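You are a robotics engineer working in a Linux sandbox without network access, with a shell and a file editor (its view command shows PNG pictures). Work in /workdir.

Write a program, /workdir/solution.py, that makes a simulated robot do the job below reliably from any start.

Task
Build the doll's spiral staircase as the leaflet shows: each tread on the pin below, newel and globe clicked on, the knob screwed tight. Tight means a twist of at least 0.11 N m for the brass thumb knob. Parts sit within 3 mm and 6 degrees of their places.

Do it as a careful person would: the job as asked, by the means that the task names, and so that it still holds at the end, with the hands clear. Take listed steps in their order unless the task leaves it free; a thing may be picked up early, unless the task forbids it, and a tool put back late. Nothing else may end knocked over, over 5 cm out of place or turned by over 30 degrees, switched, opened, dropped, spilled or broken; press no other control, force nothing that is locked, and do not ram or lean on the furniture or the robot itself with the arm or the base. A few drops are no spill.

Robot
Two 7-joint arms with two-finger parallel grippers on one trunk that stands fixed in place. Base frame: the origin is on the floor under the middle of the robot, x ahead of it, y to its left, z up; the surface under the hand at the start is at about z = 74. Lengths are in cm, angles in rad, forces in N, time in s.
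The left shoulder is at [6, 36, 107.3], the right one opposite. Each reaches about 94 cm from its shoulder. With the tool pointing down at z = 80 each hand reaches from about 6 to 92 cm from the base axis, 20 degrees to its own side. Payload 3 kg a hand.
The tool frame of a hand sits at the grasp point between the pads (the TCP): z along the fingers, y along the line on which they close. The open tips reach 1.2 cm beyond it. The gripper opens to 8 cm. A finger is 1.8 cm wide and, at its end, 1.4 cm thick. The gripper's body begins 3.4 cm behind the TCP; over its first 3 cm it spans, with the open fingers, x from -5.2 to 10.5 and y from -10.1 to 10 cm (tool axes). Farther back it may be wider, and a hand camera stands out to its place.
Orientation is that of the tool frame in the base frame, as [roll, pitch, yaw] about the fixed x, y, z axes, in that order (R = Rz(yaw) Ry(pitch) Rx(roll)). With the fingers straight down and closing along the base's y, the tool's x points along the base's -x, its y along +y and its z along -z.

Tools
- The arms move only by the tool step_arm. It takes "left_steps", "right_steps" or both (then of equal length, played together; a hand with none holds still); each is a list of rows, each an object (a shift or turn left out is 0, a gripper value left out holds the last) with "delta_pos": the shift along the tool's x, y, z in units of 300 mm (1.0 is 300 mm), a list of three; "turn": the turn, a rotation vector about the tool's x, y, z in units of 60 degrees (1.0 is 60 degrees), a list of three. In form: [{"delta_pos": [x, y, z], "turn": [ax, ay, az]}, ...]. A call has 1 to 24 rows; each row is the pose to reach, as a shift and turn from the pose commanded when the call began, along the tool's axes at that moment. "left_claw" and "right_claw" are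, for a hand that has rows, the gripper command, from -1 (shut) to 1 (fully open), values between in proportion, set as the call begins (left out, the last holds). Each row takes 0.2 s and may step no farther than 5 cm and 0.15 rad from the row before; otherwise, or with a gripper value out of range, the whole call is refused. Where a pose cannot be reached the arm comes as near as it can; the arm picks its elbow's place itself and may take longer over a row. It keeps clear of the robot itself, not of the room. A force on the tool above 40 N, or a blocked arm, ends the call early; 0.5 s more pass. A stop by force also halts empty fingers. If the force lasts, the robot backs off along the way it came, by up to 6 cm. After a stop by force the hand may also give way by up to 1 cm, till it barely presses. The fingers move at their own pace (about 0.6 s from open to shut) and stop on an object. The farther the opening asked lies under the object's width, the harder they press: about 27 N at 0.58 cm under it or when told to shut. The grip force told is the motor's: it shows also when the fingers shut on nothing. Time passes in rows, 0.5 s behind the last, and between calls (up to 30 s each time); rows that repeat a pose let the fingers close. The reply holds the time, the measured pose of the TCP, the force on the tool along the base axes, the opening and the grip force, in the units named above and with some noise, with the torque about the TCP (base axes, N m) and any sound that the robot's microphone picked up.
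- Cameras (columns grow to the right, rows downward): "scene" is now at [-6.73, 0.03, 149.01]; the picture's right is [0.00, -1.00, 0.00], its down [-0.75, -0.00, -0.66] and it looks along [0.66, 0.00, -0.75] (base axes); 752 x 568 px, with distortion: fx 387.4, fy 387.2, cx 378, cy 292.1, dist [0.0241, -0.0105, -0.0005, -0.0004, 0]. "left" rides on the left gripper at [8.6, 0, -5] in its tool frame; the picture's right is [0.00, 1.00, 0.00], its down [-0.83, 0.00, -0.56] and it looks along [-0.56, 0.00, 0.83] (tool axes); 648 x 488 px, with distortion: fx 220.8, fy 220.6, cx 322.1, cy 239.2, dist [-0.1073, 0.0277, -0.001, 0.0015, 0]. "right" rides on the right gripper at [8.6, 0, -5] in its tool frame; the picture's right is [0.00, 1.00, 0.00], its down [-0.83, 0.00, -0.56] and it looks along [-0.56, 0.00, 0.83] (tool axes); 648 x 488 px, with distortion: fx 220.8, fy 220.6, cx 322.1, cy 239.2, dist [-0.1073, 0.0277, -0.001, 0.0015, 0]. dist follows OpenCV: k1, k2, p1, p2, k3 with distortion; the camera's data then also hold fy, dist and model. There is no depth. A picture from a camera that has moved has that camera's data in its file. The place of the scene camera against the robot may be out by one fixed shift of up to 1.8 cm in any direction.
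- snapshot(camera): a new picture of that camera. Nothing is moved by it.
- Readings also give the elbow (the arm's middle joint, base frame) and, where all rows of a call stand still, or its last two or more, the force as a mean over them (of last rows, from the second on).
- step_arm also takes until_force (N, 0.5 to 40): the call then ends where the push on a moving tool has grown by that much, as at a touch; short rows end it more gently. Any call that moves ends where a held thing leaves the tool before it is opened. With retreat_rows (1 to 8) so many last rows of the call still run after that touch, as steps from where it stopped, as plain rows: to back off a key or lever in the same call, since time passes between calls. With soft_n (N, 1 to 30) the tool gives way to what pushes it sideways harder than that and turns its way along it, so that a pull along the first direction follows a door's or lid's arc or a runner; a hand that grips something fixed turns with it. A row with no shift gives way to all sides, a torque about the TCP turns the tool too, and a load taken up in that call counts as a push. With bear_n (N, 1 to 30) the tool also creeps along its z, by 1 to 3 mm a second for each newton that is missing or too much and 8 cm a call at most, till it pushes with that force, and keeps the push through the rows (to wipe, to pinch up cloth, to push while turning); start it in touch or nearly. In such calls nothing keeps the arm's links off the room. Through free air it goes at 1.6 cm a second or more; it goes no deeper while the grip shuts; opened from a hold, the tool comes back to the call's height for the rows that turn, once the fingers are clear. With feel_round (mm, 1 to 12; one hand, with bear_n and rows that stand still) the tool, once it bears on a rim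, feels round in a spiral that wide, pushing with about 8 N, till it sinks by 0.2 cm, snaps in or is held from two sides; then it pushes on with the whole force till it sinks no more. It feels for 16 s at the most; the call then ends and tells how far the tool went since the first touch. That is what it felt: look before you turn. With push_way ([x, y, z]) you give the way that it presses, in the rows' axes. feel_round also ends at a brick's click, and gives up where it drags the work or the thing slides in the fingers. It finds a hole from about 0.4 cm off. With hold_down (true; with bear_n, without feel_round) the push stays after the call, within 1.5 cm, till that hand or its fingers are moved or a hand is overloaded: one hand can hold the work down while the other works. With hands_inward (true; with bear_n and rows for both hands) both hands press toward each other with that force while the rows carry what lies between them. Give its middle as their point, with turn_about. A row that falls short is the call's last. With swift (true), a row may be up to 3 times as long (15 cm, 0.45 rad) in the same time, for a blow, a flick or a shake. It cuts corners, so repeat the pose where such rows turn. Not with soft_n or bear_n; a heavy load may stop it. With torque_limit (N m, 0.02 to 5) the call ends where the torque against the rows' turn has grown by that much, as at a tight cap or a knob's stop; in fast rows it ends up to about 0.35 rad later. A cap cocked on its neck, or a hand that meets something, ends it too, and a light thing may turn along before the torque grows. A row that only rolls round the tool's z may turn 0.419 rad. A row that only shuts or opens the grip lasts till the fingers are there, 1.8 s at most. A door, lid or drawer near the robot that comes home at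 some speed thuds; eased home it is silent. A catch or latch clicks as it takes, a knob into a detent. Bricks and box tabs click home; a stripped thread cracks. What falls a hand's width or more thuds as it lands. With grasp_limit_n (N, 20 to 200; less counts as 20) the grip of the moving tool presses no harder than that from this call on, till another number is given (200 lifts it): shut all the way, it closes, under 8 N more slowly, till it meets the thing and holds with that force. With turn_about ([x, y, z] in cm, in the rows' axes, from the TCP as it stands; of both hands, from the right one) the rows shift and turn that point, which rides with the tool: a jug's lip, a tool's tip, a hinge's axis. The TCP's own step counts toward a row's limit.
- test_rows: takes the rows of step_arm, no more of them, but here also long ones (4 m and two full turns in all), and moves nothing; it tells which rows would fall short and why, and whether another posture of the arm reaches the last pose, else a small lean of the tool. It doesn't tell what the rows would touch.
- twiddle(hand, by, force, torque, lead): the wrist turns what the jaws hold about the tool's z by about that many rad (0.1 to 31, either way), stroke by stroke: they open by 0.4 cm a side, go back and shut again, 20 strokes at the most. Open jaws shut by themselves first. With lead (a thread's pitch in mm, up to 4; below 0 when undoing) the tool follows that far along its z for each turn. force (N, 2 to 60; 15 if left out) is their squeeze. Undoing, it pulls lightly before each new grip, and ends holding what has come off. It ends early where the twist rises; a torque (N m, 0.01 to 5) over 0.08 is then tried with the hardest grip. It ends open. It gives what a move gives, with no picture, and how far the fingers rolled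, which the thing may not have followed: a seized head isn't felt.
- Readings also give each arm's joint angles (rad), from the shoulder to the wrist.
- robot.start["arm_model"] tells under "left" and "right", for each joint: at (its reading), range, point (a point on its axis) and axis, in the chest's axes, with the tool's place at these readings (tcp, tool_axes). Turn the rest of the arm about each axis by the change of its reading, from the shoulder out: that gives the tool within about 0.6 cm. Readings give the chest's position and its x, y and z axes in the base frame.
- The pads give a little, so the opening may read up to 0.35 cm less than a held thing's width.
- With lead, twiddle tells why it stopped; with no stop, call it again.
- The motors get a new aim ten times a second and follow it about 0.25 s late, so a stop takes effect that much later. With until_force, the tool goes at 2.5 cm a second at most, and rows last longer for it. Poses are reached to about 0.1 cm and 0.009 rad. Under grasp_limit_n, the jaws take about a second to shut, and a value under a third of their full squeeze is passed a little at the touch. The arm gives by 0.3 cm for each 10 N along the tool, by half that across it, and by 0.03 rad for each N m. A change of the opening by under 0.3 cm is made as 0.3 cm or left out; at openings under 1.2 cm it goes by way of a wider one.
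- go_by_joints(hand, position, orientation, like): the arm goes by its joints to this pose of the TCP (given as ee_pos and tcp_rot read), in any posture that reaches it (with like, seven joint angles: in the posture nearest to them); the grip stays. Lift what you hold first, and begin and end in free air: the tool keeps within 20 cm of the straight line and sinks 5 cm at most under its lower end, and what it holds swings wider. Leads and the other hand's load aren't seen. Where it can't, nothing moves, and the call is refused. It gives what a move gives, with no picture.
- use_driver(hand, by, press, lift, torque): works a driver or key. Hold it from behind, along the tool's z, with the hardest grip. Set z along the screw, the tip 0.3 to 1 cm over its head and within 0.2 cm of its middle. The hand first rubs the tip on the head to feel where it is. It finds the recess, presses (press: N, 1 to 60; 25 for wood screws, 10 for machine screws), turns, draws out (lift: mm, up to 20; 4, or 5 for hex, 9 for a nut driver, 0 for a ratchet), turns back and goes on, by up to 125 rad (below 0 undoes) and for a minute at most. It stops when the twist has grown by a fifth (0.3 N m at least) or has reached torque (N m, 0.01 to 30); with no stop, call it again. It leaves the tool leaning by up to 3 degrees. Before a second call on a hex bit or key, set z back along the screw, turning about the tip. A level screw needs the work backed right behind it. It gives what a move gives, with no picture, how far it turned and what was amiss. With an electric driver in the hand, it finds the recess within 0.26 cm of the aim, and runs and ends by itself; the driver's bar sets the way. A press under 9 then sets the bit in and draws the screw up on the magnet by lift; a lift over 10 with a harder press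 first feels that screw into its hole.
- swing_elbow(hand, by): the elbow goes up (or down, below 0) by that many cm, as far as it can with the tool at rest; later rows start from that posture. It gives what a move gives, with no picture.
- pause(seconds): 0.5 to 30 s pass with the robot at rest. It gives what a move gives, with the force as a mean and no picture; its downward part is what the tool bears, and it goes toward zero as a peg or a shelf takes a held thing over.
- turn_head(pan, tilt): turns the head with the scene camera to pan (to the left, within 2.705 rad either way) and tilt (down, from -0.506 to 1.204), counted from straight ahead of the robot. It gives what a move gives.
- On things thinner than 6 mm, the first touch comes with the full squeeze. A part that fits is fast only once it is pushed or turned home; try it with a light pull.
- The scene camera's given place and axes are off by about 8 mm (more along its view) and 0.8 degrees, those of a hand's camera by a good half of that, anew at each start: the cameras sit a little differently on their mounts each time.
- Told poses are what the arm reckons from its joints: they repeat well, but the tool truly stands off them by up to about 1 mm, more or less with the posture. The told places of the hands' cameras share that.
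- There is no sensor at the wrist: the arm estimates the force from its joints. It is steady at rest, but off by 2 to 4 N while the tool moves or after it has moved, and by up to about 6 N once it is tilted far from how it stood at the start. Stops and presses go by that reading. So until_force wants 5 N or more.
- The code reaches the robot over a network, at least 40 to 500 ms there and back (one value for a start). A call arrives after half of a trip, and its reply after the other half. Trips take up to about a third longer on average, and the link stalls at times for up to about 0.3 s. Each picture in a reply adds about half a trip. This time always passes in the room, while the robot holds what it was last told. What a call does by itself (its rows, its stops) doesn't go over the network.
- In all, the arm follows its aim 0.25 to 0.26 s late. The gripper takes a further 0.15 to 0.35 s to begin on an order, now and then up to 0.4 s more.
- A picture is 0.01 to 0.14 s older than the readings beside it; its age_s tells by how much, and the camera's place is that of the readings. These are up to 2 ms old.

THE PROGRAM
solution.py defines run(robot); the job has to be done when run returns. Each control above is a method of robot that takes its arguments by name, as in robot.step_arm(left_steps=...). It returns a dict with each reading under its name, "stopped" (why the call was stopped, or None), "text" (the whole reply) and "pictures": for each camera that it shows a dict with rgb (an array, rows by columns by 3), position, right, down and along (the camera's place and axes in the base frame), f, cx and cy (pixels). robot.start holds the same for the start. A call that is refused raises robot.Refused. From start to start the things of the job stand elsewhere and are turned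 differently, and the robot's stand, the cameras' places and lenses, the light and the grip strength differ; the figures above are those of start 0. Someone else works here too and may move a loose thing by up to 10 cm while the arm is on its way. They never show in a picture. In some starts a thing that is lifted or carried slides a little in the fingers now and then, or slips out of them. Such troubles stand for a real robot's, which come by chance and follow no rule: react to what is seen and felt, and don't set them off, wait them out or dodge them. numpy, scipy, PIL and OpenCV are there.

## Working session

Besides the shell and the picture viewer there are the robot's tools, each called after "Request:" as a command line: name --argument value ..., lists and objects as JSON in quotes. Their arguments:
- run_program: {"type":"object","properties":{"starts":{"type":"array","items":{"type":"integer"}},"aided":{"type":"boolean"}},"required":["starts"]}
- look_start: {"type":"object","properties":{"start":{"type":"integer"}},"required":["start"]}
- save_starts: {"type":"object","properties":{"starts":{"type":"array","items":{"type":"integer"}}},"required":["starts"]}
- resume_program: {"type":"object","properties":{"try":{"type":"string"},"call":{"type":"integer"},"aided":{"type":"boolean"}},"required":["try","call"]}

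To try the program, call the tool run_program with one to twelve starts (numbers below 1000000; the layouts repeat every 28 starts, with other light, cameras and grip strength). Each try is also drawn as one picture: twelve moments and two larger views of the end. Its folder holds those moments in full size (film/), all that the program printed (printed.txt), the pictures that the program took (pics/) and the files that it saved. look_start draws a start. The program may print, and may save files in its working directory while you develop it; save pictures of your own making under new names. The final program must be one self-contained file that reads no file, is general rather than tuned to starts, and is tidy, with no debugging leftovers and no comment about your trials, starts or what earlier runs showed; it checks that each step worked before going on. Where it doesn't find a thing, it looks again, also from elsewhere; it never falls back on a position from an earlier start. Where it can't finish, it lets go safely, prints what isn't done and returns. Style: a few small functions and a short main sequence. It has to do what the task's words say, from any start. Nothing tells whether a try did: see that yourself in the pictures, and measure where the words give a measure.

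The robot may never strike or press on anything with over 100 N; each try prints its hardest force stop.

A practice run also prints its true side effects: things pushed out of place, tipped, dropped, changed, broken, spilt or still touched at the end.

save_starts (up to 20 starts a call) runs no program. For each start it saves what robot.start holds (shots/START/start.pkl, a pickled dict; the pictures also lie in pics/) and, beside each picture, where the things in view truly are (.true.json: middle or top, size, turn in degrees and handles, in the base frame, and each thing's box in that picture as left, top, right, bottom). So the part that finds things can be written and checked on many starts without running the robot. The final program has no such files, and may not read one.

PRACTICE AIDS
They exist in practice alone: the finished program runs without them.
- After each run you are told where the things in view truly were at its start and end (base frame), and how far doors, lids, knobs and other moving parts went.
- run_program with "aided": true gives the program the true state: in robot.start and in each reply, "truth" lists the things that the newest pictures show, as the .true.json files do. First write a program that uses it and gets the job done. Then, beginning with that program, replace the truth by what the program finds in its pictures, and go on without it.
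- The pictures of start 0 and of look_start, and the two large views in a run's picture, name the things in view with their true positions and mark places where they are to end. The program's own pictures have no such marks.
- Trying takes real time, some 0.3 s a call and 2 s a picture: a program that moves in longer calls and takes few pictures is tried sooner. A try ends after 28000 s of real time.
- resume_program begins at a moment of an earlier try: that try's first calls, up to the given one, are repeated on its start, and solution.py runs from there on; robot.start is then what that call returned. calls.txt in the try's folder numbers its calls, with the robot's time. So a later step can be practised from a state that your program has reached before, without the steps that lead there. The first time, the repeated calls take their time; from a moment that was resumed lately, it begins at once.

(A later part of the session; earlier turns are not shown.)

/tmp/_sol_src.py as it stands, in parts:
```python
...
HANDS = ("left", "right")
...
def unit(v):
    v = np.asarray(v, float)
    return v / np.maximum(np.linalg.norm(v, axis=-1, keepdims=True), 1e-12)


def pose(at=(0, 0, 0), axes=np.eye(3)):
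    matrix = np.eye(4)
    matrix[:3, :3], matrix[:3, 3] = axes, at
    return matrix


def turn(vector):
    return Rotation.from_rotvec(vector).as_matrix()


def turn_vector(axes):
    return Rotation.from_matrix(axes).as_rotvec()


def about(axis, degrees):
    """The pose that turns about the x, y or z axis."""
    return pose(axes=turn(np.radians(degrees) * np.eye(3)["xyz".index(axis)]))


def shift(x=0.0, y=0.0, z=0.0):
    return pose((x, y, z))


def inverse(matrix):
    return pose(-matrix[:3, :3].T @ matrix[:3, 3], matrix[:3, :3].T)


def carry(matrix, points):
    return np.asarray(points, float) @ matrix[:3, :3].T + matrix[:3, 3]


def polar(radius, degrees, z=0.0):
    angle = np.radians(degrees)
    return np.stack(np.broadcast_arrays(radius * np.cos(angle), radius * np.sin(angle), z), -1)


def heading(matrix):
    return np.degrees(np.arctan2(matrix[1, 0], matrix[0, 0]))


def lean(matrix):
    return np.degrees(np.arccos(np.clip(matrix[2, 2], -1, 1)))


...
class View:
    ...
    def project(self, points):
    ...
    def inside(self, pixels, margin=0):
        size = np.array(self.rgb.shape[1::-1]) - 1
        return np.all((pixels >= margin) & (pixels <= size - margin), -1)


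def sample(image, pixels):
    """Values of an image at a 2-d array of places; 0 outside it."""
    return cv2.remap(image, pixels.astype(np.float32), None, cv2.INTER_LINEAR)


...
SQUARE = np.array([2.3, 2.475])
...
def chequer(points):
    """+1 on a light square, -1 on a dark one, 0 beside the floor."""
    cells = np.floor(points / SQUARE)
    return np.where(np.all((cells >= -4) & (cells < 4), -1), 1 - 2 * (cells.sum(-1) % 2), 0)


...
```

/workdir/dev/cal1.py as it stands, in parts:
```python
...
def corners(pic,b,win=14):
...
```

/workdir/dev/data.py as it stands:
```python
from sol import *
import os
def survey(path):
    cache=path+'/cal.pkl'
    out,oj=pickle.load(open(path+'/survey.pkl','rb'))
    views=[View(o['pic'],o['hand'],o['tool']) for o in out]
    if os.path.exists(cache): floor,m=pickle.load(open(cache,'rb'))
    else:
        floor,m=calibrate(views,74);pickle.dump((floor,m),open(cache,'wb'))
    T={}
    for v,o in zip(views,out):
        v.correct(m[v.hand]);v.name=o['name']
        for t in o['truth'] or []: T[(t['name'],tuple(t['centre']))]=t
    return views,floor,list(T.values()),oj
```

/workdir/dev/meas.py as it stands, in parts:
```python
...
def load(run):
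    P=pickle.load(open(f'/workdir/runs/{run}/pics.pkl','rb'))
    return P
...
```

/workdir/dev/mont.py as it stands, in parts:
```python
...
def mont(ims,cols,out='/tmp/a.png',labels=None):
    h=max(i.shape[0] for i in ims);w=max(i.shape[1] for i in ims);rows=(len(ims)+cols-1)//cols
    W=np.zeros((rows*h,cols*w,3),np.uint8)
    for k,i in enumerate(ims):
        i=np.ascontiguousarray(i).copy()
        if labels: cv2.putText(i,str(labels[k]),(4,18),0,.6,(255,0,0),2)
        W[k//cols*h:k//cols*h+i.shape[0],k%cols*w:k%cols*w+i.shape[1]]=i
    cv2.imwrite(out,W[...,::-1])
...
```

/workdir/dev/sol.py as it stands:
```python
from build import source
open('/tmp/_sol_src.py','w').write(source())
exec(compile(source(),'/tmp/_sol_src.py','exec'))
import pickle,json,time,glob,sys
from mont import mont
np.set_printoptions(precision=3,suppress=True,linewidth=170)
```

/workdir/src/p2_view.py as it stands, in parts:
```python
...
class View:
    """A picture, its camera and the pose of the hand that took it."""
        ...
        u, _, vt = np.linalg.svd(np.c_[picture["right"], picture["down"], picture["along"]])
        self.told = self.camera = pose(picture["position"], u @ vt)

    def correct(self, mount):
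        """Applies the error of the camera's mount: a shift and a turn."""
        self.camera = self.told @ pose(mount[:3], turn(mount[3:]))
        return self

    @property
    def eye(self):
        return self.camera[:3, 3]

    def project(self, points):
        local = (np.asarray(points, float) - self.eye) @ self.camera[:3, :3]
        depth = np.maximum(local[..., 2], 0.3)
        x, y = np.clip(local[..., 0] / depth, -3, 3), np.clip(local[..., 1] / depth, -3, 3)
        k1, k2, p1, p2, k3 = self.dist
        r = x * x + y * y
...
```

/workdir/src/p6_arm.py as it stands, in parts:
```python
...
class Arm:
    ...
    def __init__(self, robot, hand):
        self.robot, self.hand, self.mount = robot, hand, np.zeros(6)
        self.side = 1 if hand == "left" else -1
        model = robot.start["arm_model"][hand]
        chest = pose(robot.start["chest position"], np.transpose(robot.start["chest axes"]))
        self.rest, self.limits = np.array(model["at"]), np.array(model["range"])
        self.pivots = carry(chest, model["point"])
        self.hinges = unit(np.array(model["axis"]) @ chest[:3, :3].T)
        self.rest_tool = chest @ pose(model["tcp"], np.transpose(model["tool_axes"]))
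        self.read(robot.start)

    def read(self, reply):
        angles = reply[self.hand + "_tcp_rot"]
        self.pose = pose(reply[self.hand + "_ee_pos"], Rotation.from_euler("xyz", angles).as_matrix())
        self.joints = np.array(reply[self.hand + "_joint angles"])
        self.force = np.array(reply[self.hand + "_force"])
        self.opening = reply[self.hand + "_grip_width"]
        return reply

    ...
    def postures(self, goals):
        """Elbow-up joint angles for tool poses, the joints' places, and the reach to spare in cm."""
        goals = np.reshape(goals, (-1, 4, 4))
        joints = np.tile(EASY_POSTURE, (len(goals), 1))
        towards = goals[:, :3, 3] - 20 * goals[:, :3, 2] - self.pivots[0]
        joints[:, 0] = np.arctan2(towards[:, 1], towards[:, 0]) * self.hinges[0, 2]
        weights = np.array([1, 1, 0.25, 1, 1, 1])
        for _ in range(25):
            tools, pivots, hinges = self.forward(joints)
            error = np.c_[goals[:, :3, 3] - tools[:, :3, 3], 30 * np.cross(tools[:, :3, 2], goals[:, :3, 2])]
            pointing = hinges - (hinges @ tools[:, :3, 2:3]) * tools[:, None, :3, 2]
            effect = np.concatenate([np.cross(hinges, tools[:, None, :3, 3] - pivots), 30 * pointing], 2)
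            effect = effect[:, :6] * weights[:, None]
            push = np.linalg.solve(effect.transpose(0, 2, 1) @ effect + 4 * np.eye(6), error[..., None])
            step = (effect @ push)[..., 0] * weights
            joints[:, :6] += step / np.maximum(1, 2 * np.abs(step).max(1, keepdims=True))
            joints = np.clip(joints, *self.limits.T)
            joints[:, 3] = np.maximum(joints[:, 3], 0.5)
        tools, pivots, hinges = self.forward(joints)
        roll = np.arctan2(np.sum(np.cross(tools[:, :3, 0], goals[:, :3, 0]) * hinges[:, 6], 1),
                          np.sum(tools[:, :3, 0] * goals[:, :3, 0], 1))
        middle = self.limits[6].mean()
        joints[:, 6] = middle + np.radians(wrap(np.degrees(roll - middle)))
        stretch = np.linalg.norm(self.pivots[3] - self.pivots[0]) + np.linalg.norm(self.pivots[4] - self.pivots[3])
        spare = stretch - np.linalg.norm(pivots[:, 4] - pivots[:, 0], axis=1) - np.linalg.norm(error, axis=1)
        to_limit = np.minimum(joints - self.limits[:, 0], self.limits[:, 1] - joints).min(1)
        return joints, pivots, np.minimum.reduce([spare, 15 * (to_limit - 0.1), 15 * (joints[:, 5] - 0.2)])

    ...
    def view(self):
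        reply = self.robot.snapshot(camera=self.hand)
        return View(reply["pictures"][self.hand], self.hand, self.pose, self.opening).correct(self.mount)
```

View /tmp/a.png

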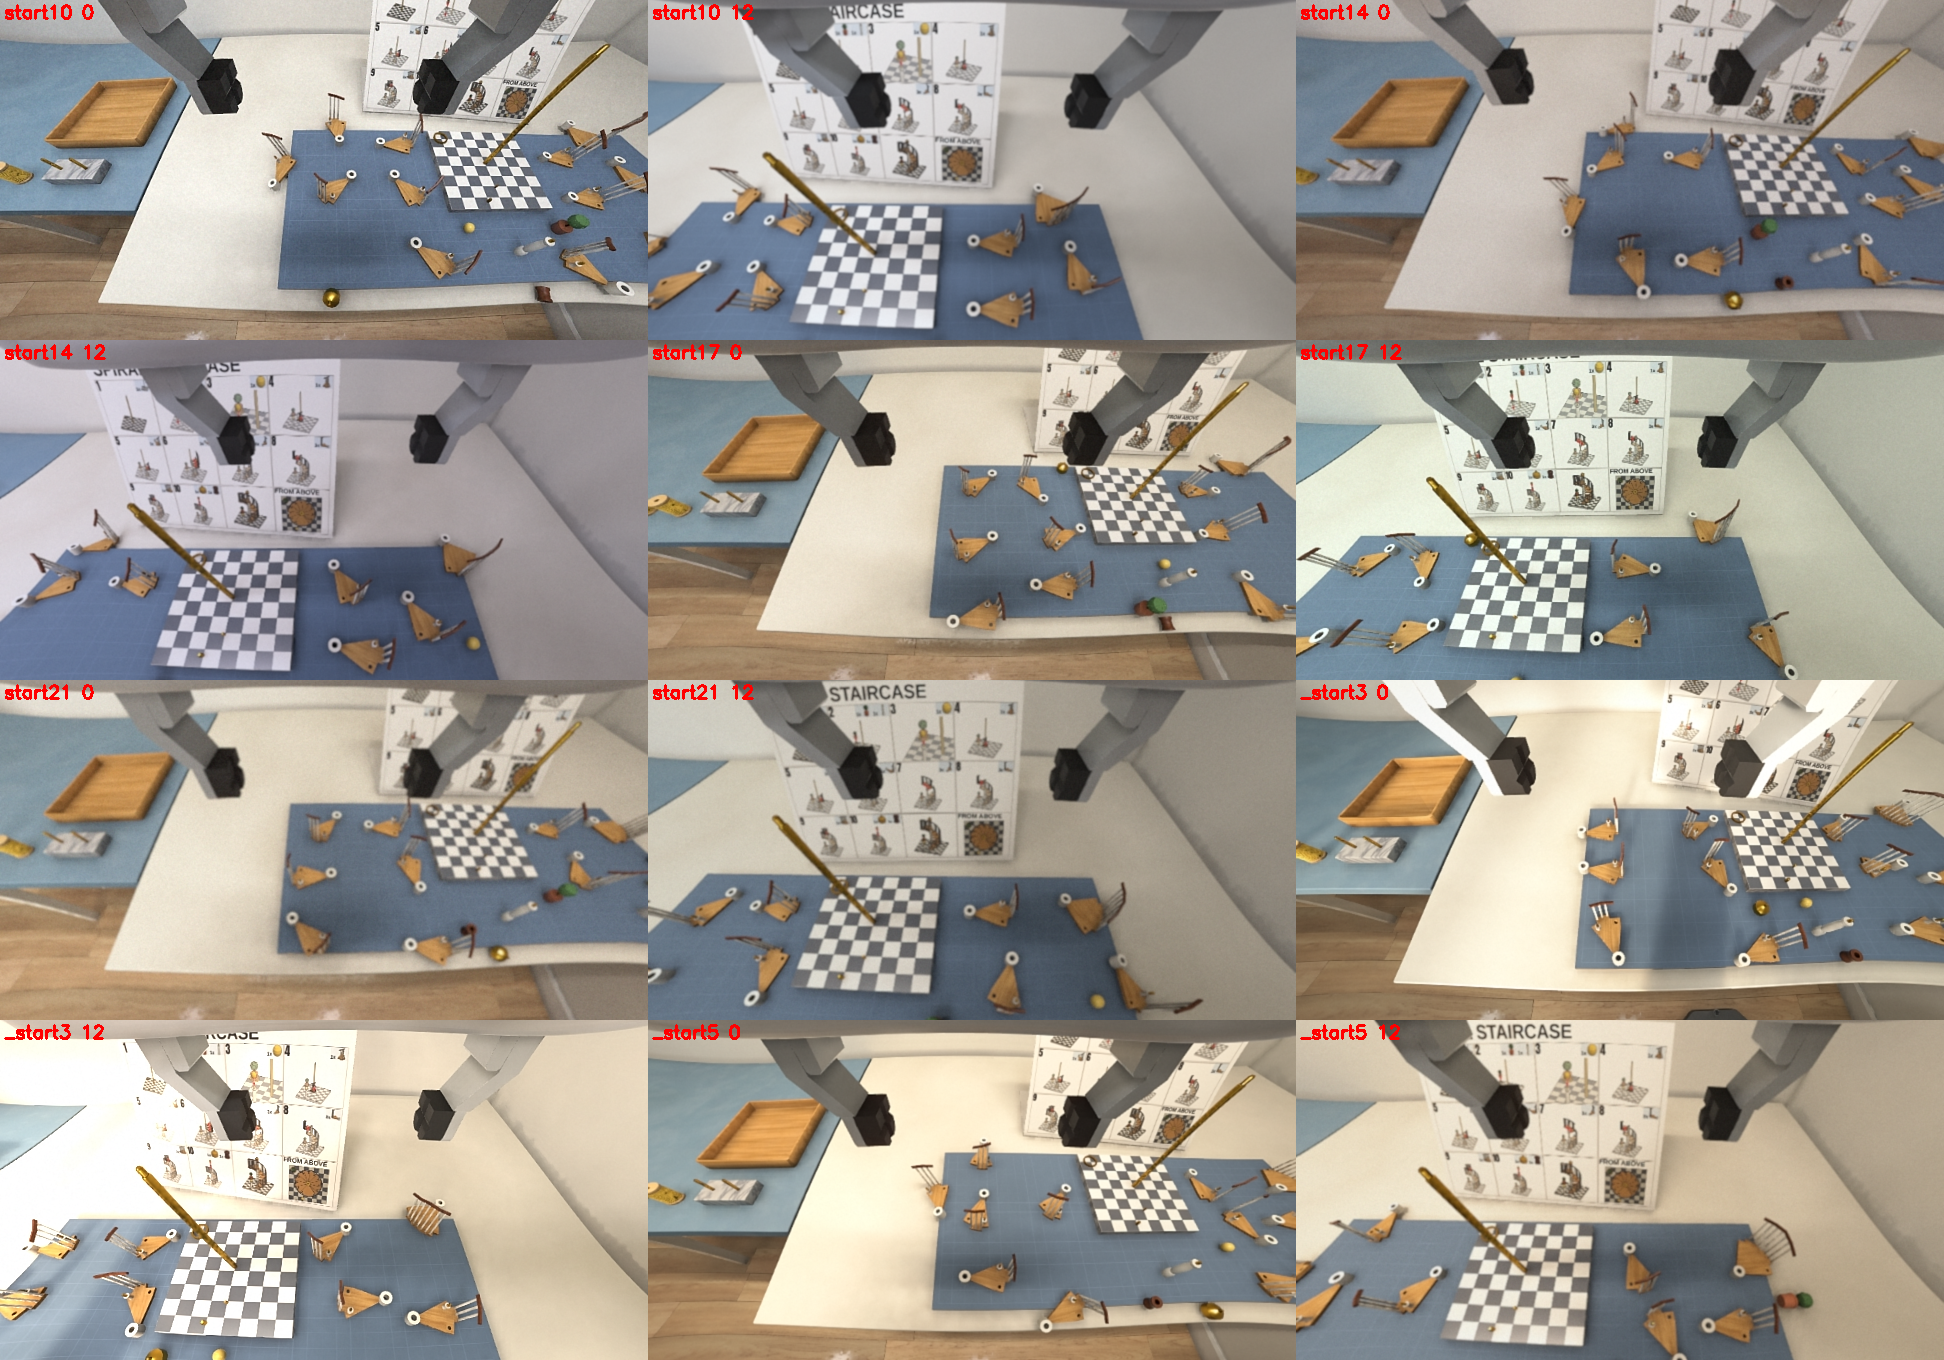

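```bash
cd /workdir/dev; python3 - <<'EOF'
from data import *
def true_pose(t):
    c={'stair tread':(3.08,1.45,3.75),'wide landing':(3.08,2.55,3.8)}.get(t['name'],(0,0,t['size'][2]/2))
    return pose(t['centre'])@about('z',t['yaw'])@shift(*(-np.array(c)))
S={}
for p in sorted(glob.glob('../runs/008_*')):
    views,floor,T,oj=survey(p)
    cells=np.array([(i+.5,j+.5) for i in range(-4,4) for j in range(-4,4)])*SQUARE
    light=cells[chequer(cells)>0];dark=cells[chequer(cells)<0]
    line_=[]
    for v in views:
        px=v.project(carry(floor,np.c_[light,0*light[:,0]]));w=np.median(sample(v.rgb,px[None])[0][v.inside(px)],0)
        px=v.project(carry(floor,np.c_[dark,0*light[:,0]]));d=np.median(sample(v.rgb,px[None])[0][v.inside(px)],0)
        v.w=w;v.d=d
        line_.append('%.2f,%.2f,%3.0f'%(np.log(w[0]/w[1]),np.log(w[2]/w[1]),w[1]))
    print(p[-7:],' '.join(line_[:10]));print('       ',' '.join(line_[10:]))
    for v in views:
        W=np.median([u.d/u.d[1] for u in views if u.hand==v.hand],0)
        def add(k,P):
            px=v.project(P)
            if not v.inside(px,3) or px[1]>280:return
            c=(sample(v.rgb,px[None,None])[0,0]+3)/W
            S.setdefault(k,[]).append([np.log(c[0]/c[1]),np.log(c[2]/c[1]),np.log(c.mean()/v.w.mean())])
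        for t in T:
            if t['tilt']:continue
            P=true_pose(t)
            if 'tread' in t['name']:
                add('wood',carry(P,[3.6,.6,.5]));add('hub',carry(P,[0,.68,1.5]));add('bore',carry(P,[0,0,1.5]));add('rail',carry(P,polar(6.7,12,6.45)));add('mat',carry(P,[2,-3,0]))
            elif 'topi' in t['name']: add('leaf',carry(P,[0,0,4]));add('pot',carry(P,[0,0,.6]))
            elif 'collar' in t['name']: add('collar',carry(P,[0,0,.7]))
            elif 'knob' in t['name']: add('knob',carry(P,[0,0,.7]));add('knob',carry(P,[0.7,0,1.3]));add('knob',carry(P,[-0.7,0,1.3]))
            elif 'newel' in t['name']: add('newel',carry(P,[0,0,3]))
        add('rod',carry(floor,[.7,0,15]));add('table',carry(floor,[-5,45,-2.5]));add('table',carry(floor,[-5,-50,-2.5]))
for k,v in S.items():
    v=np.array(v);print('%-7s'%k,len(v),*[np.percentile(v[:,i],[5,25,50,75,95]).round(2) for i in range(3)])
EOF
```

```text
start10 0.01,-0.02,236 0.02,-0.01,216 0.02,-0.02,197 0.03,-0.03,210 0.03,-0.03,180 0.02,-0.03,229 0.03,-0.04,189 0.03,-0.03,173 0.03,-0.03,170 0.03,-0.01,166
        -0.00,0.01,253 -0.00,0.01,222 -0.00,0.01,231 -0.00,0.01,242 0.03,-0.00,220 0.00,0.00,254 0.01,-0.00,222 0.01,0.01,229 0.01,0.01,241 0.01,0.00,222
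start14 0.04,-0.01,197 0.05,-0.01,187 0.04,-0.03,180 0.05,-0.03,188 0.07,-0.04,163 0.06,-0.03,191 0.06,-0.03,175 0.07,-0.04,140 0.06,-0.03,161 0.06,-0.04,153
        0.02,0.06,232 0.02,0.06,208 0.02,0.06,204 0.02,0.06,205 0.04,0.04,171 0.02,0.05,204 0.03,0.05,189 0.05,0.04,202 0.02,0.06,201 0.03,0.05,208
start17 0.04,-0.06,229 0.04,-0.07,219 0.05,-0.08,211 0.05,-0.09,206 0.06,-0.11,193 0.05,-0.08,235 0.06,-0.10,220 0.07,-0.10,173 0.07,-0.11,186 0.06,-0.10,181
        0.00,0.00,254 -0.03,-0.04,242 -0.03,-0.05,248 -0.00,-0.00,255 -0.01,-0.08,250 -0.03,-0.05,252 -0.02,-0.07,238 -0.02,-0.05,241 -0.03,-0.06,242 0.00,-0.01,254
start21 0.04,-0.07,224 0.05,-0.07,194 0.06,-0.09,183 0.06,-0.09,195 0.07,-0.09,167 0.05,-0.08,188 0.07,-0.09,179 0.07,-0.09,149 0.07,-0.09,166 0.08,-0.09,153
        0.02,-0.06,242 0.02,-0.06,226 0.03,-0.06,208 0.03,-0.05,210 0.05,-0.09,206 0.03,-0.06,234 0.04,-0.08,218 0.04,-0.07,222 0.03,-0.06,208 0.03,-0.07,209
_start3 0.04,-0.09,224 0.05,-0.09,240 0.05,-0.10,214 0.05,-0.10,236 0.06,-0.11,176 0.05,-0.10,228 0.06,-0.12,198 0.06,-0.11,186 0.07,-0.11,206 0.06,-0.11,198
        -0.00,-0.03,255 0.00,-0.04,254 -0.00,-0.00,255 0.00,-0.02,255 0.08,-0.10,231 0.00,-0.01,255 0.07,-0.11,234 0.00,-0.04,254 -0.00,-0.00,255 0.00,-0.03,254
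_start5 0.04,-0.10,243 0.06,-0.11,190 0.07,-0.12,194 0.06,-0.11,213 0.08,-0.14,180 0.06,-0.11,206 0.07,-0.14,199 0.09,-0.14,178 0.08,-0.13,184 0.09,-0.13,169
        0.03,-0.07,242 0.03,-0.07,247 0.03,-0.08,232 0.00,-0.07,255 0.09,-0.13,209 0.03,-0.08,237 0.06,-0.10,235 0.06,-0.10,229 0.05,-0.09,236 0.06,-0.10,237
wood    760 [0.2  0.26 0.28 0.3  0.33] [-0.6  -0.56 -0.54 -0.5  -0.39] [-0.76 -0.54 -0.44 -0.35 -0.19]
hub     716 [-0.04  0.    0.02  0.04  0.06] [-0.12 -0.1  -0.08 -0.05 -0.01] [-0.68 -0.24 -0.1   0.01  0.18]
bore    719 [-0.03  0.02  0.04  0.06  0.11] [-0.24 -0.15 -0.11 -0.08 -0.01] [-1.88 -1.4  -1.01 -0.49 -0.14]
rail    594 [0.08 0.18 0.28 0.4  0.52] [-0.49 -0.35 -0.19 -0.11  0.  ] [-1.54 -1.3  -1.07 -0.85 -0.46]
mat     738 [-0.16 -0.15 -0.14 -0.13  0.03] [-0.1   0.1   0.11  0.12  0.14] [-0.91 -0.72 -0.62 -0.5  -0.19]
leaf    70 [-0.35 -0.33 -0.32 -0.3  -0.29] [-0.55 -0.52 -0.5  -0.49 -0.47] [-1.22 -1.07 -0.94 -0.86 -0.77]
pot     77 [-0.32  0.21  0.43  0.48  0.52] [-0.52 -0.46 -0.34 -0.29 -0.16] [-1.65 -1.34 -1.16 -1.03 -0.84]
newel   108 [-0.    0.02  0.03  0.04  0.06] [-0.18 -0.1  -0.09 -0.08 -0.06] [-0.85 -0.72 -0.52 -0.39 -0.09]
table   115 [-0.02  0.02  0.04  0.05  0.07] [-0.15 -0.13 -0.12 -0.1  -0.03] [-0.41 -0.24 -0.09  0.05  0.21]
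rod     36 [0.23 0.28 0.29 0.31 0.34] [-1.59 -1.24 -1.07 -0.9  -0.85] [-1.49 -1.31 -1.23 -1.04 -0.67]
collar  53 [0.15 0.27 0.34 0.4  0.47] [-0.27 -0.23 -0.17 -0.11 -0.01] [-2.19 -1.79 -1.42 -1.08 -0.8 ]
knob    114 [0.16 0.25 0.28 0.3  0.32] [-1.52 -1.3  -1.2  -1.02 -0.7 ] [-1.31 -1.08 -0.93 -0.76 -0.4 ]
```

```bash
cd /workdir/src; cat > p4_models.py <<'EOF'
# ---------------------------------------------------------------- the parts

# Mean and spread of log(red / green) and log(blue / green) under white light.
COLOURS = {"wood": ((0.28, -0.53), (0.09, 0.14)), "white": ((0.02, -0.09), (0.08, 0.10)),
           "mahogany": ((0.45, -0.22), (0.18, 0.22)), "clay": ((0.47, -0.36), (0.13, 0.16)),
           "leaf": ((-0.32, -0.50), (0.14, 0.22)), "brass": ((0.27, -1.15), (0.14, 0.40)),
           "yellow": ((0.17, -0.80), (0.09, 0.20)), "shade": ((0.10, -0.20), (0.35, 0.50))}

RISE, STEP_TURN, HOLE_RADIUS, RAIL_RADIUS = 1.5, 30.0, 5.55, 6.72


def lathe(profile, colour, at=(0, 0, 0)):
    """A convex turned piece from its (radius, height) profile."""
    rings = [polar(radius, np.arange(0, 360, 12 if radius > 0.3 else 36), z) for radius, z in profile]
    return np.concatenate(rings) + at, colour


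def ball(radius, z, colour, lowest=-80):
    angles = np.radians(np.linspace(lowest, 85, 11))
    return lathe(zip(radius * np.cos(angles), z + radius * np.sin(angles)), colour)


def board(corners, colour="wood"):
    return np.array([(x, y, z) for x, y in corners for z in (0.0, 0.5)]), colour


def rail_height(degrees):
    return 5.83 + RISE * degrees / STEP_TURN


def railing(balusters, joints, height):
    """Balusters and the straight lengths of a handrail, by their angles about the hub."""
    pieces = [lathe([(0.13, 0.5), (0.13, height(a) - 0.15)], "white", polar(RAIL_RADIUS, a)) for a in balusters]
    for ends in zip(joints, joints[1:]):
        pieces.append((np.array([polar(RAIL_RADIUS + r, a, height(a) + z) for a in ends
                                 for r in (-0.17, 0.17) for z in (-0.16, 0.16)]), "mahogany"))
    return pieces


def hub_and_hole():
    return [lathe([(0.21, 0.5)], "shade", (HOLE_RADIUS, 0, 0)),
            lathe([(0.95, 0), (0.95, RISE)], "white"), lathe([(0.40, RISE)], "shade")]


class Model:
    """A part as convex pieces, the lower first, with the origin in the middle of its foot."""

    def __init__(self, name, pieces):
        self.name, self.pieces = name, pieces
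        self.points = np.concatenate([corners for corners, _ in pieces])
        self.middle = (self.points.min(0) + self.points.max(0)) / 2
        self.round = np.linalg.norm(self.middle[:2]) < 0.1


BOSS = polar(HOLE_RADIUS, STEP_TURN)
TREAD = Model("tread", [
    board([(0.9, -0.15), (4.9, -0.72), (6.26, -0.68), (6.3, 1.0), (5.65, 2.85), (5.1, 3.72), (0.72, 0.6)]),
    board([(6.0, 1.05), (6.92, 1.12), (6.38, 3.0), (5.4, 2.7)]),
    *hub_and_hole(),
    lathe([(0.27, 0.5), (0.27, 1.3)], "white", BOSS), lathe([(0.27, 1.3), (0.42, RISE)], "white", BOSS),
    lathe([(0.15, RISE), (0.15, 2.1), (0.06, 2.25)], "brass", BOSS),
    *railing((11.0, 18.5, 26.0), (2.5, 17.0, 31.5), rail_height)])
LANDING = Model("landing", [
    board([(0.9, -0.15), (4.9, -0.72), (6.26, -0.68), (6.3, 1.0), (5.65, 2.85), (3.0, 5.5), (0.4, 0.85)]),
    board([(6.0, 1.05), (6.92, 1.12), (6.0, 3.6), (3.6, 6.0), (3.0, 5.5)]),
    *hub_and_hole(),
    *railing((11.0, 22, 33, 44, 55), (2.5, 17.0, 31.5, 46, 60), lambda a: min(rail_height(a), 7.4))])
NEWEL = Model("newel", [
    lathe([(0.6, 0), (0.7, 0.3), (0.7, 1.2), (0.55, 1.65)], "white"),
    lathe([(0.48, 1.65), (0.56, 3.0), (0.56, 4.6), (0.42, 5.6)], "white"),
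    lathe([(0.42, 5.6), (0.62, 5.9), (0.62, 6.3)], "white"),
    lathe([(0.22, 6.3), (0.22, 6.8), (0.1, 7.0)], "brass")])
GLOBE = Model("globe", [ball(0.8, 0.7, "yellow", -61)])
TOPIARY = Model("topiary", [
    lathe([(1.03, 0), (1.1, 1.7)], "clay"), lathe([(1.2, 1.7), (1.2, 2.05)], "clay"), ball(1.1, 4.0, "leaf")])
COLLAR = Model("collar", [
    lathe([(0.85, 0), (0.88, 0.25), (0.68, 0.7), (0.66, 1.0)], "mahogany"),
    lathe([(0.66, 1.0), (0.68, 1.3), (0.88, 1.75), (0.85, 2.0)], "mahogany")])
KNOB = Model("knob", [
    lathe([(1.25, 0), (1.25, 1.3), (0.9, 1.7), (0.25, 2.1)], "brass"), lathe([(0.2, 2.1), (0.15, 2.6)], "brass")])


EOF
cat > p5_fit.py <<'EOF'
# ---------------------------------------------------------------- fitting a model to pictures

def likeness(rgb, colour):
    """How much white-balanced pixels look like a colour, from 0 to 1."""
    mean, spread = COLOURS[colour]
    logs = np.log(rgb + 3)
    red, blue = logs[..., 0] - logs[..., 1], logs[..., 2] - logs[..., 1]
    return np.exp(-0.5 * (((red - mean[0]) / spread[0]) ** 2 + ((blue - mean[1]) / spread[1]) ** 2))


def finger_boxes(opening):
    """Middle and half size, in the tool's frame, of each finger's tip and root."""
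    return [box for side in (-1, 1) for box in (((0, side * (opening / 2 + 0.7), 0.1), (0.95, 0.7, 1.1)),
                                                ((0, side * (opening / 2 + 1.8), -2.3), (1.05, 1.2, 1.3)))]


def in_sight(view, points):
    """Which points lie in the picture and are not hidden by the hand that took it."""
    seen = view.inside(view.project(points), 4)
    to_tool = inverse(view.tool)
    eye = carry(to_tool, view.eye)
    slope = 1 / (carry(to_tool, points) - eye + 1e-9)
    for middle, half in finger_boxes(view.opening) + [((0, 0, -13.4), (2.0, 30, 10))]:
        faces = [(np.array(middle) + sign * (np.array(half) + 0.12) - eye) * slope for sign in (-1, 1)]
        enters, leaves = np.minimum(*faces).max(-1), np.maximum(*faces).min(-1)
        seen &= (enters > leaves) | (enters > 1) | (leaves < 0)
    return seen


def outline(view, model, at):
    """Points on the model's visible colour edges, their outward directions and their colours."""
    zoom, spacing = 3, 1.5
    pixels = [view.project(carry(at, corners)) for corners, _ in model.pieces]
    low = np.concatenate(pixels).min(0) - 3
    size = np.minimum(np.concatenate(pixels).max(0) + 3 - low, 500)
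    canvas = np.zeros(np.ceil(size[::-1] * zoom).astype(int), np.uint8)
    points, normals, inks = [], [], []
    order = range(len(pixels)) if carry(inverse(at), view.eye)[2] > 0 else reversed(range(len(pixels)))
    for index in order:
        (corners, colour), flat = model.pieces[index], pixels[index]
        ink = list(COLOURS).index(colour) + 1
        hull = cv2.convexHull(np.float32(flat), returnPoints=False)[:, 0]
        cv2.fillConvexPoly(canvas, np.int32((flat[hull] - low) * zoom * 8), ink, shift=3)
        following = np.roll(hull, -1)
        sides = flat[following] - flat[hull]
        ends = np.cumsum(np.linalg.norm(sides, axis=1))
        along = np.arange(0.5, min(ends[-1], 1500), spacing)
        side = np.searchsorted(ends, along)
        back = ((ends[side] - along) / np.linalg.norm(sides[side], axis=1))[:, None]
        points.append(corners[following[side]] * (1 - back) + corners[hull[side]] * back)
        normals.append(unit(sides[side] @ [[0, -1], [1, 0]]))
        inks.append(np.full(len(side), ink))
    points, normals, inks = (np.concatenate(a) for a in (points, normals, inks))
    spots = view.project(carry(at, points))

    def ink_at(offset):
        cols, rows = np.rint((spots + offset * normals - low) * zoom).astype(int).T
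        return canvas[np.clip(rows, 0, len(canvas) - 1), np.clip(cols, 0, canvas.shape[1] - 1)]

    keep = (ink_at(-0.7) == inks) & (ink_at(0.7) != inks) & (ink_at(1.6) != inks)
    keep &= in_sight(view, carry(at, points))
    return points[keep], normals[keep], inks[keep] - 1


def edges(view, spots, normals, colours, reach):
    """How far out from each spot the edge of its colour lies, in pixels, and how clear it is."""
    offsets = np.arange(-reach - 2, reach + 2.1, 0.5)
    strips = sample(view.smooth, spots[:, None] + offsets[:, None] * normals[:, None])
    tones = strips @ np.float32([[0.25, 0.7, 0.4], [0.25, 0, -0.8], [0.25, -0.7, 0.4]])
    change = np.gradient(tones, 0.5, axis=1)
    slope = np.linalg.norm(change, axis=2) / (0.5 * tones[..., 0] + 25)
    fits, polarity = np.zeros(slope.shape), np.ones(slope.shape)
    for index in np.unique(colours):
        name, rows = list(COLOURS)[index], colours == index
        fits[rows] = likeness(strips[rows], name)
        if name in ("shade", "mahogany"):
            polarity[rows] = np.where(change[rows, :, 0] > 0, 1, 0.0 if name == "shade" else 0.5)
    middle = slope[:, 4:-4]
    within = np.maximum(fits[:, 2:-6], fits[:, 1:-7])
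    score = (middle >= slope[:, 3:-5]) * (middle > slope[:, 5:-3]) * np.tanh(middle / 0.15) * polarity[:, 4:-4]
    score = score * (0.1 + 0.9 * within) * (1 - 0.6 * fits[:, 7:-1] * (colours != list(COLOURS).index("shade"))[:, None])
    best = (score * np.exp(-0.5 * (offsets[4:-4] / reach) ** 2)).argmax(1)
    rows = np.arange(len(spots))
    before, peak, after = (slope[rows, best + 4 + k] for k in (-1, 0, 1))
    fine = np.clip(0.25 * (after - before) / np.maximum(2 * peak - before - after, 1e-6), -0.25, 0.25)
    return offsets[best + 4] + fine, score[rows, best]


def nudged(at, model, change):
    """A pose shifted and turned about the model's middle."""
    middle = carry(at, model.middle)
    axes = turn(change[3:]) @ at[:3, :3]
    return pose(middle + change[:3] - axes @ model.middle, axes)


def fit(views, model, guess, slack=(1.0, 0.3), reaches=(5, 4, 3, 2, 2)):
    """The pose near a guess at which a model's outline suits the views, and how well (0 to 1).

    `slack` is how far the guess may be off, in cm and rad: one value each, or three.
    """
    stiffness = np.diag(np.concatenate([np.broadcast_to(s, 3) for s in slack]) ** -2.0)
    at, quality = guess, 0.0
    for reach in reaches:
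        effects, gaps, weights = [], [], []
        for view in views:
            points, normals, colours = outline(view, model, at)
            if len(points) < 8:
                continue
            spots = view.project(carry(at, points))
            gap, weight = edges(view, spots, normals, colours, reach)
            moved = [view.project(carry(nudged(at, model, 1e-3 * way), points)) for way in np.eye(6)]
            effects.append(np.sum((moved - spots) * normals, 2).T * 1e3)
            gaps.append(gap)
            weights.append(weight)
        if not gaps:
            return guess, 0.0
        effect, gap, weight = (np.concatenate(a) for a in (effects, gaps, weights))
        drift = np.r_[carry(at, model.middle) - carry(guess, model.middle), turn_vector(at[:3, :3] @ guess[:3, :3].T)]
        change = np.zeros(6)
        for tolerance in np.geomspace(0.7 * reach, 0.3 * reach, 5):
            trust = weight / (1 + ((gap - effect @ change) / tolerance) ** 2) ** 2 / reach
            change = np.linalg.solve(effect.T * trust @ effect + stiffness, effect.T * trust @ gap - stiffness @ drift)
        at = nudged(at, model, change)
        quality = np.mean(weight / (1 + (gap - effect @ change) ** 4))
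    return at, quality


EOF
python3 - <<'EOF'
s=open('p2_view.py').read()
s=s.replace('''    @property
    def eye(self):''','''    def balance(self, cast):
        """Takes the camera's colour cast out of a lightly smoothed copy."""
        self.smooth = cv2.GaussianBlur(self.rgb / np.float32(cast), (0, 0), 0.6)
        return self

    @property
    def eye(self):''')
open('p2_view.py','w').write(s)
s=open('p3_floor.py').read()
s+='''def colour_cast(views, floor):
    """The tint of the floor's dark squares, as a camera sees them."""
    middles = (np.array(list(np.ndindex(8, 8))) - 3.5) * SQUARE
    dark = carry(floor, np.c_[middles, np.zeros(64)][chequer(middles) < 0])
    seen = np.concatenate([sample(view.rgb, view.project(dark)[None])[0][in_sight(view, dark)] for view in views])
    return np.median((seen + 1) / (seen[:, 1:2] + 1), 0)


'''
open('p3_floor.py','w').write(s)
s=open('p6_arm.py').read()
s=s.replace("        joints[:, 0] = np.arctan2(towards[:, 1], towards[:, 0]) * self.hinges[0, 2]\n        weights = np.array([1, 1, 0.25, 1, 1, 1])\n","        joints[:, 0] = joints[:, 2] = np.arctan2(towards[:, 1], towards[:, 0]) * self.hinges[0, 2] / 2\n")
s=s.replace("effect = effect[:, :6] * weights[:, None]","effect = effect[:, :6]").replace("(effect @ push)[..., 0] * weights","(effect @ push)[..., 0]")
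s=s.replace("self.robot, self.hand, self.mount = robot, hand, np.zeros(6)","self.robot, self.hand = robot, hand\n        self.mount, self.cast = np.zeros(6), np.ones(3)")
s=s.replace("""        return View(reply["pictures"][self.hand], self.hand, self.pose, self.opening).correct(self.mount)""","""        view = View(reply["pictures"][self.hand], self.hand, self.pose, self.opening)
        return view.correct(self.mount).balance(self.cast)""")
open('p6_arm.py','w').write(s)
EOF
cd ../dev; cat >> data.py <<'EOF'
MODELS={'stair tread':TREAD,'wide landing':LANDING,'wooden collar':COLLAR,'tiny bay topiary':TOPIARY,'brass thumb knob':KNOB,'newel post':NEWEL}
def true_pose(t):
    c={'stair tread':(3.08,1.45,3.75),'wide landing':(3.08,2.55,3.8)}.get(t['name'],(0,0,t['size'][2]/2))
    return pose(t['centre'])@about('z',t['yaw'])@shift(*(-np.array(c)))
def balanced(views,floor):
    for h in HANDS:
        vs=[v for v in views if v.hand==h]
        if vs:
            c=colour_cast(vs,floor)
            for v in vs:v.balance(c)
    return views
def start0():
    X=np.load('/workdir/dev/cal_start0.npy');V={}
    for run in ('005_start0','006_start0'):
        for n,p in pickle.load(open(f'/workdir/runs/{run}/pics.pkl','rb')).items():
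            if n[0]=='h':continue
            h=p.get('hand') or ('left' if n[0]=='d' else 'right')
            v=View(p,h);A=np.c_[[0,1,0],[-.8264,0,-.563],[-.563,0,.8264]]
            v.tool=v.told@inverse(pose((8.55,0,-5.03),A));v.name=n
            V[n]=v.correct(X[6:12] if h=='right' else X[12:18])
    floor=pose(X[:3]);balanced([v for n,v in V.items() if n[0] in 'rl'],floor)
    for h,k in (('left','l0'),('right','r0')):
        c=colour_cast([v for n,v in V.items() if n[0]==h[0]],floor)
        for v in V.values():
            if v.hand==h:v.balance(c)
    return V,floor
PAL=dict(wood=(255,0,255),white=(255,0,0),mahogany=(0,255,0),clay=(0,255,0),leaf=(255,255,0),brass=(0,0,255),yellow=(0,0,255),shade=(0,255,255))
def overlay(v,model,at,size=480,found=False,pad=8):
    px=v.project(carry(at,model.points));c=(px.min(0)+px.max(0))/2;h=(px.max(0)-px.min(0)).max()/2+pad
    s=size/(2*h);M=np.array([[s,0,size/2-s*c[0]],[0,s,size/2-s*c[1]]])
    im=cv2.warpAffine(np.clip(v.rgb,0,255).astype(np.uint8),M,(size,size),flags=cv2.INTER_CUBIC)
    P,N,Cc=outline(v,model,at)
    if len(P):
        sp=v.project(carry(at,P))
        if found:
            g,w=edges(v,sp,N,Cc,2)
            for q,ww in zip(sp+g[:,None]*N,w):
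                if ww>.25:cv2.circle(im,tuple(np.int32((M@[*q,1])*8)),8,(255,255,255),-1,cv2.LINE_AA,3)
        for q,k in zip(sp,Cc): cv2.circle(im,tuple(np.int32((M@[*q,1])*8)),8,PAL[list(COLOURS)[k]],-1,cv2.LINE_AA,3)
    return im[::-1,::-1]
EOF
python3 - <<'EOF'
from data import *
V,floor=start0()
ims=[]
at=true_pose(dict(name='stair tread',centre=[48.8,-27.2,78.7],yaw=23,size=[0,0,7.5]))
N=['a1','a3','a4','a6','c2']
t=time.time();f,q=fit([V[n] for n in N],TREAD,at);print(time.time()-t,q,at[:3,3],f[:3,3],heading(f),lean(f))
ims+=[overlay(V[n],TREAD,f,640) for n in ['a1','a3','a6']]
at=true_pose(dict(name='stair tread',centre=[49.1,31.5,78.7],yaw=-83,size=[0,0,7.5]))
N=['g0','g1','g2','g3']
f,q=fit([V[n] for n in N],TREAD,at);print(q,at[:3,3],f[:3,3],heading(f),lean(f))
ims+=[overlay(V[n],TREAD,f,640) for n in ['g1','g2']]
at=true_pose(dict(name='wide landing',centre=[71.6,-33.2,78.7],yaw=-109,size=[0,0,7.5]))
N=['c0','c1','b5','b4']
f,q=fit([V[n] for n in N],LANDING,at);print(q,at[:3,3],f[:3,3],heading(f),lean(f))
ims+=[overlay(V[n],LANDING,f,640) for n in ['c1']]
mont(ims,3)
EOF
```

```text
0.09080934524536133 0.37652148045135836 [ 46.531 -29.738  74.95 ] [ 46.727 -29.807  74.98 ] 23.63538916852308 1.0909580834459278
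0.38686460508641246 [47.285 34.38  74.95 ] [47.515 34.258 75.052] -83.59698597266801 1.81429108566121
0.3248489804759998 [ 70.192 -29.458  74.9  ] [ 70.38  -29.453  74.88 ] -109.9198401636167 1.1937061593000338
```

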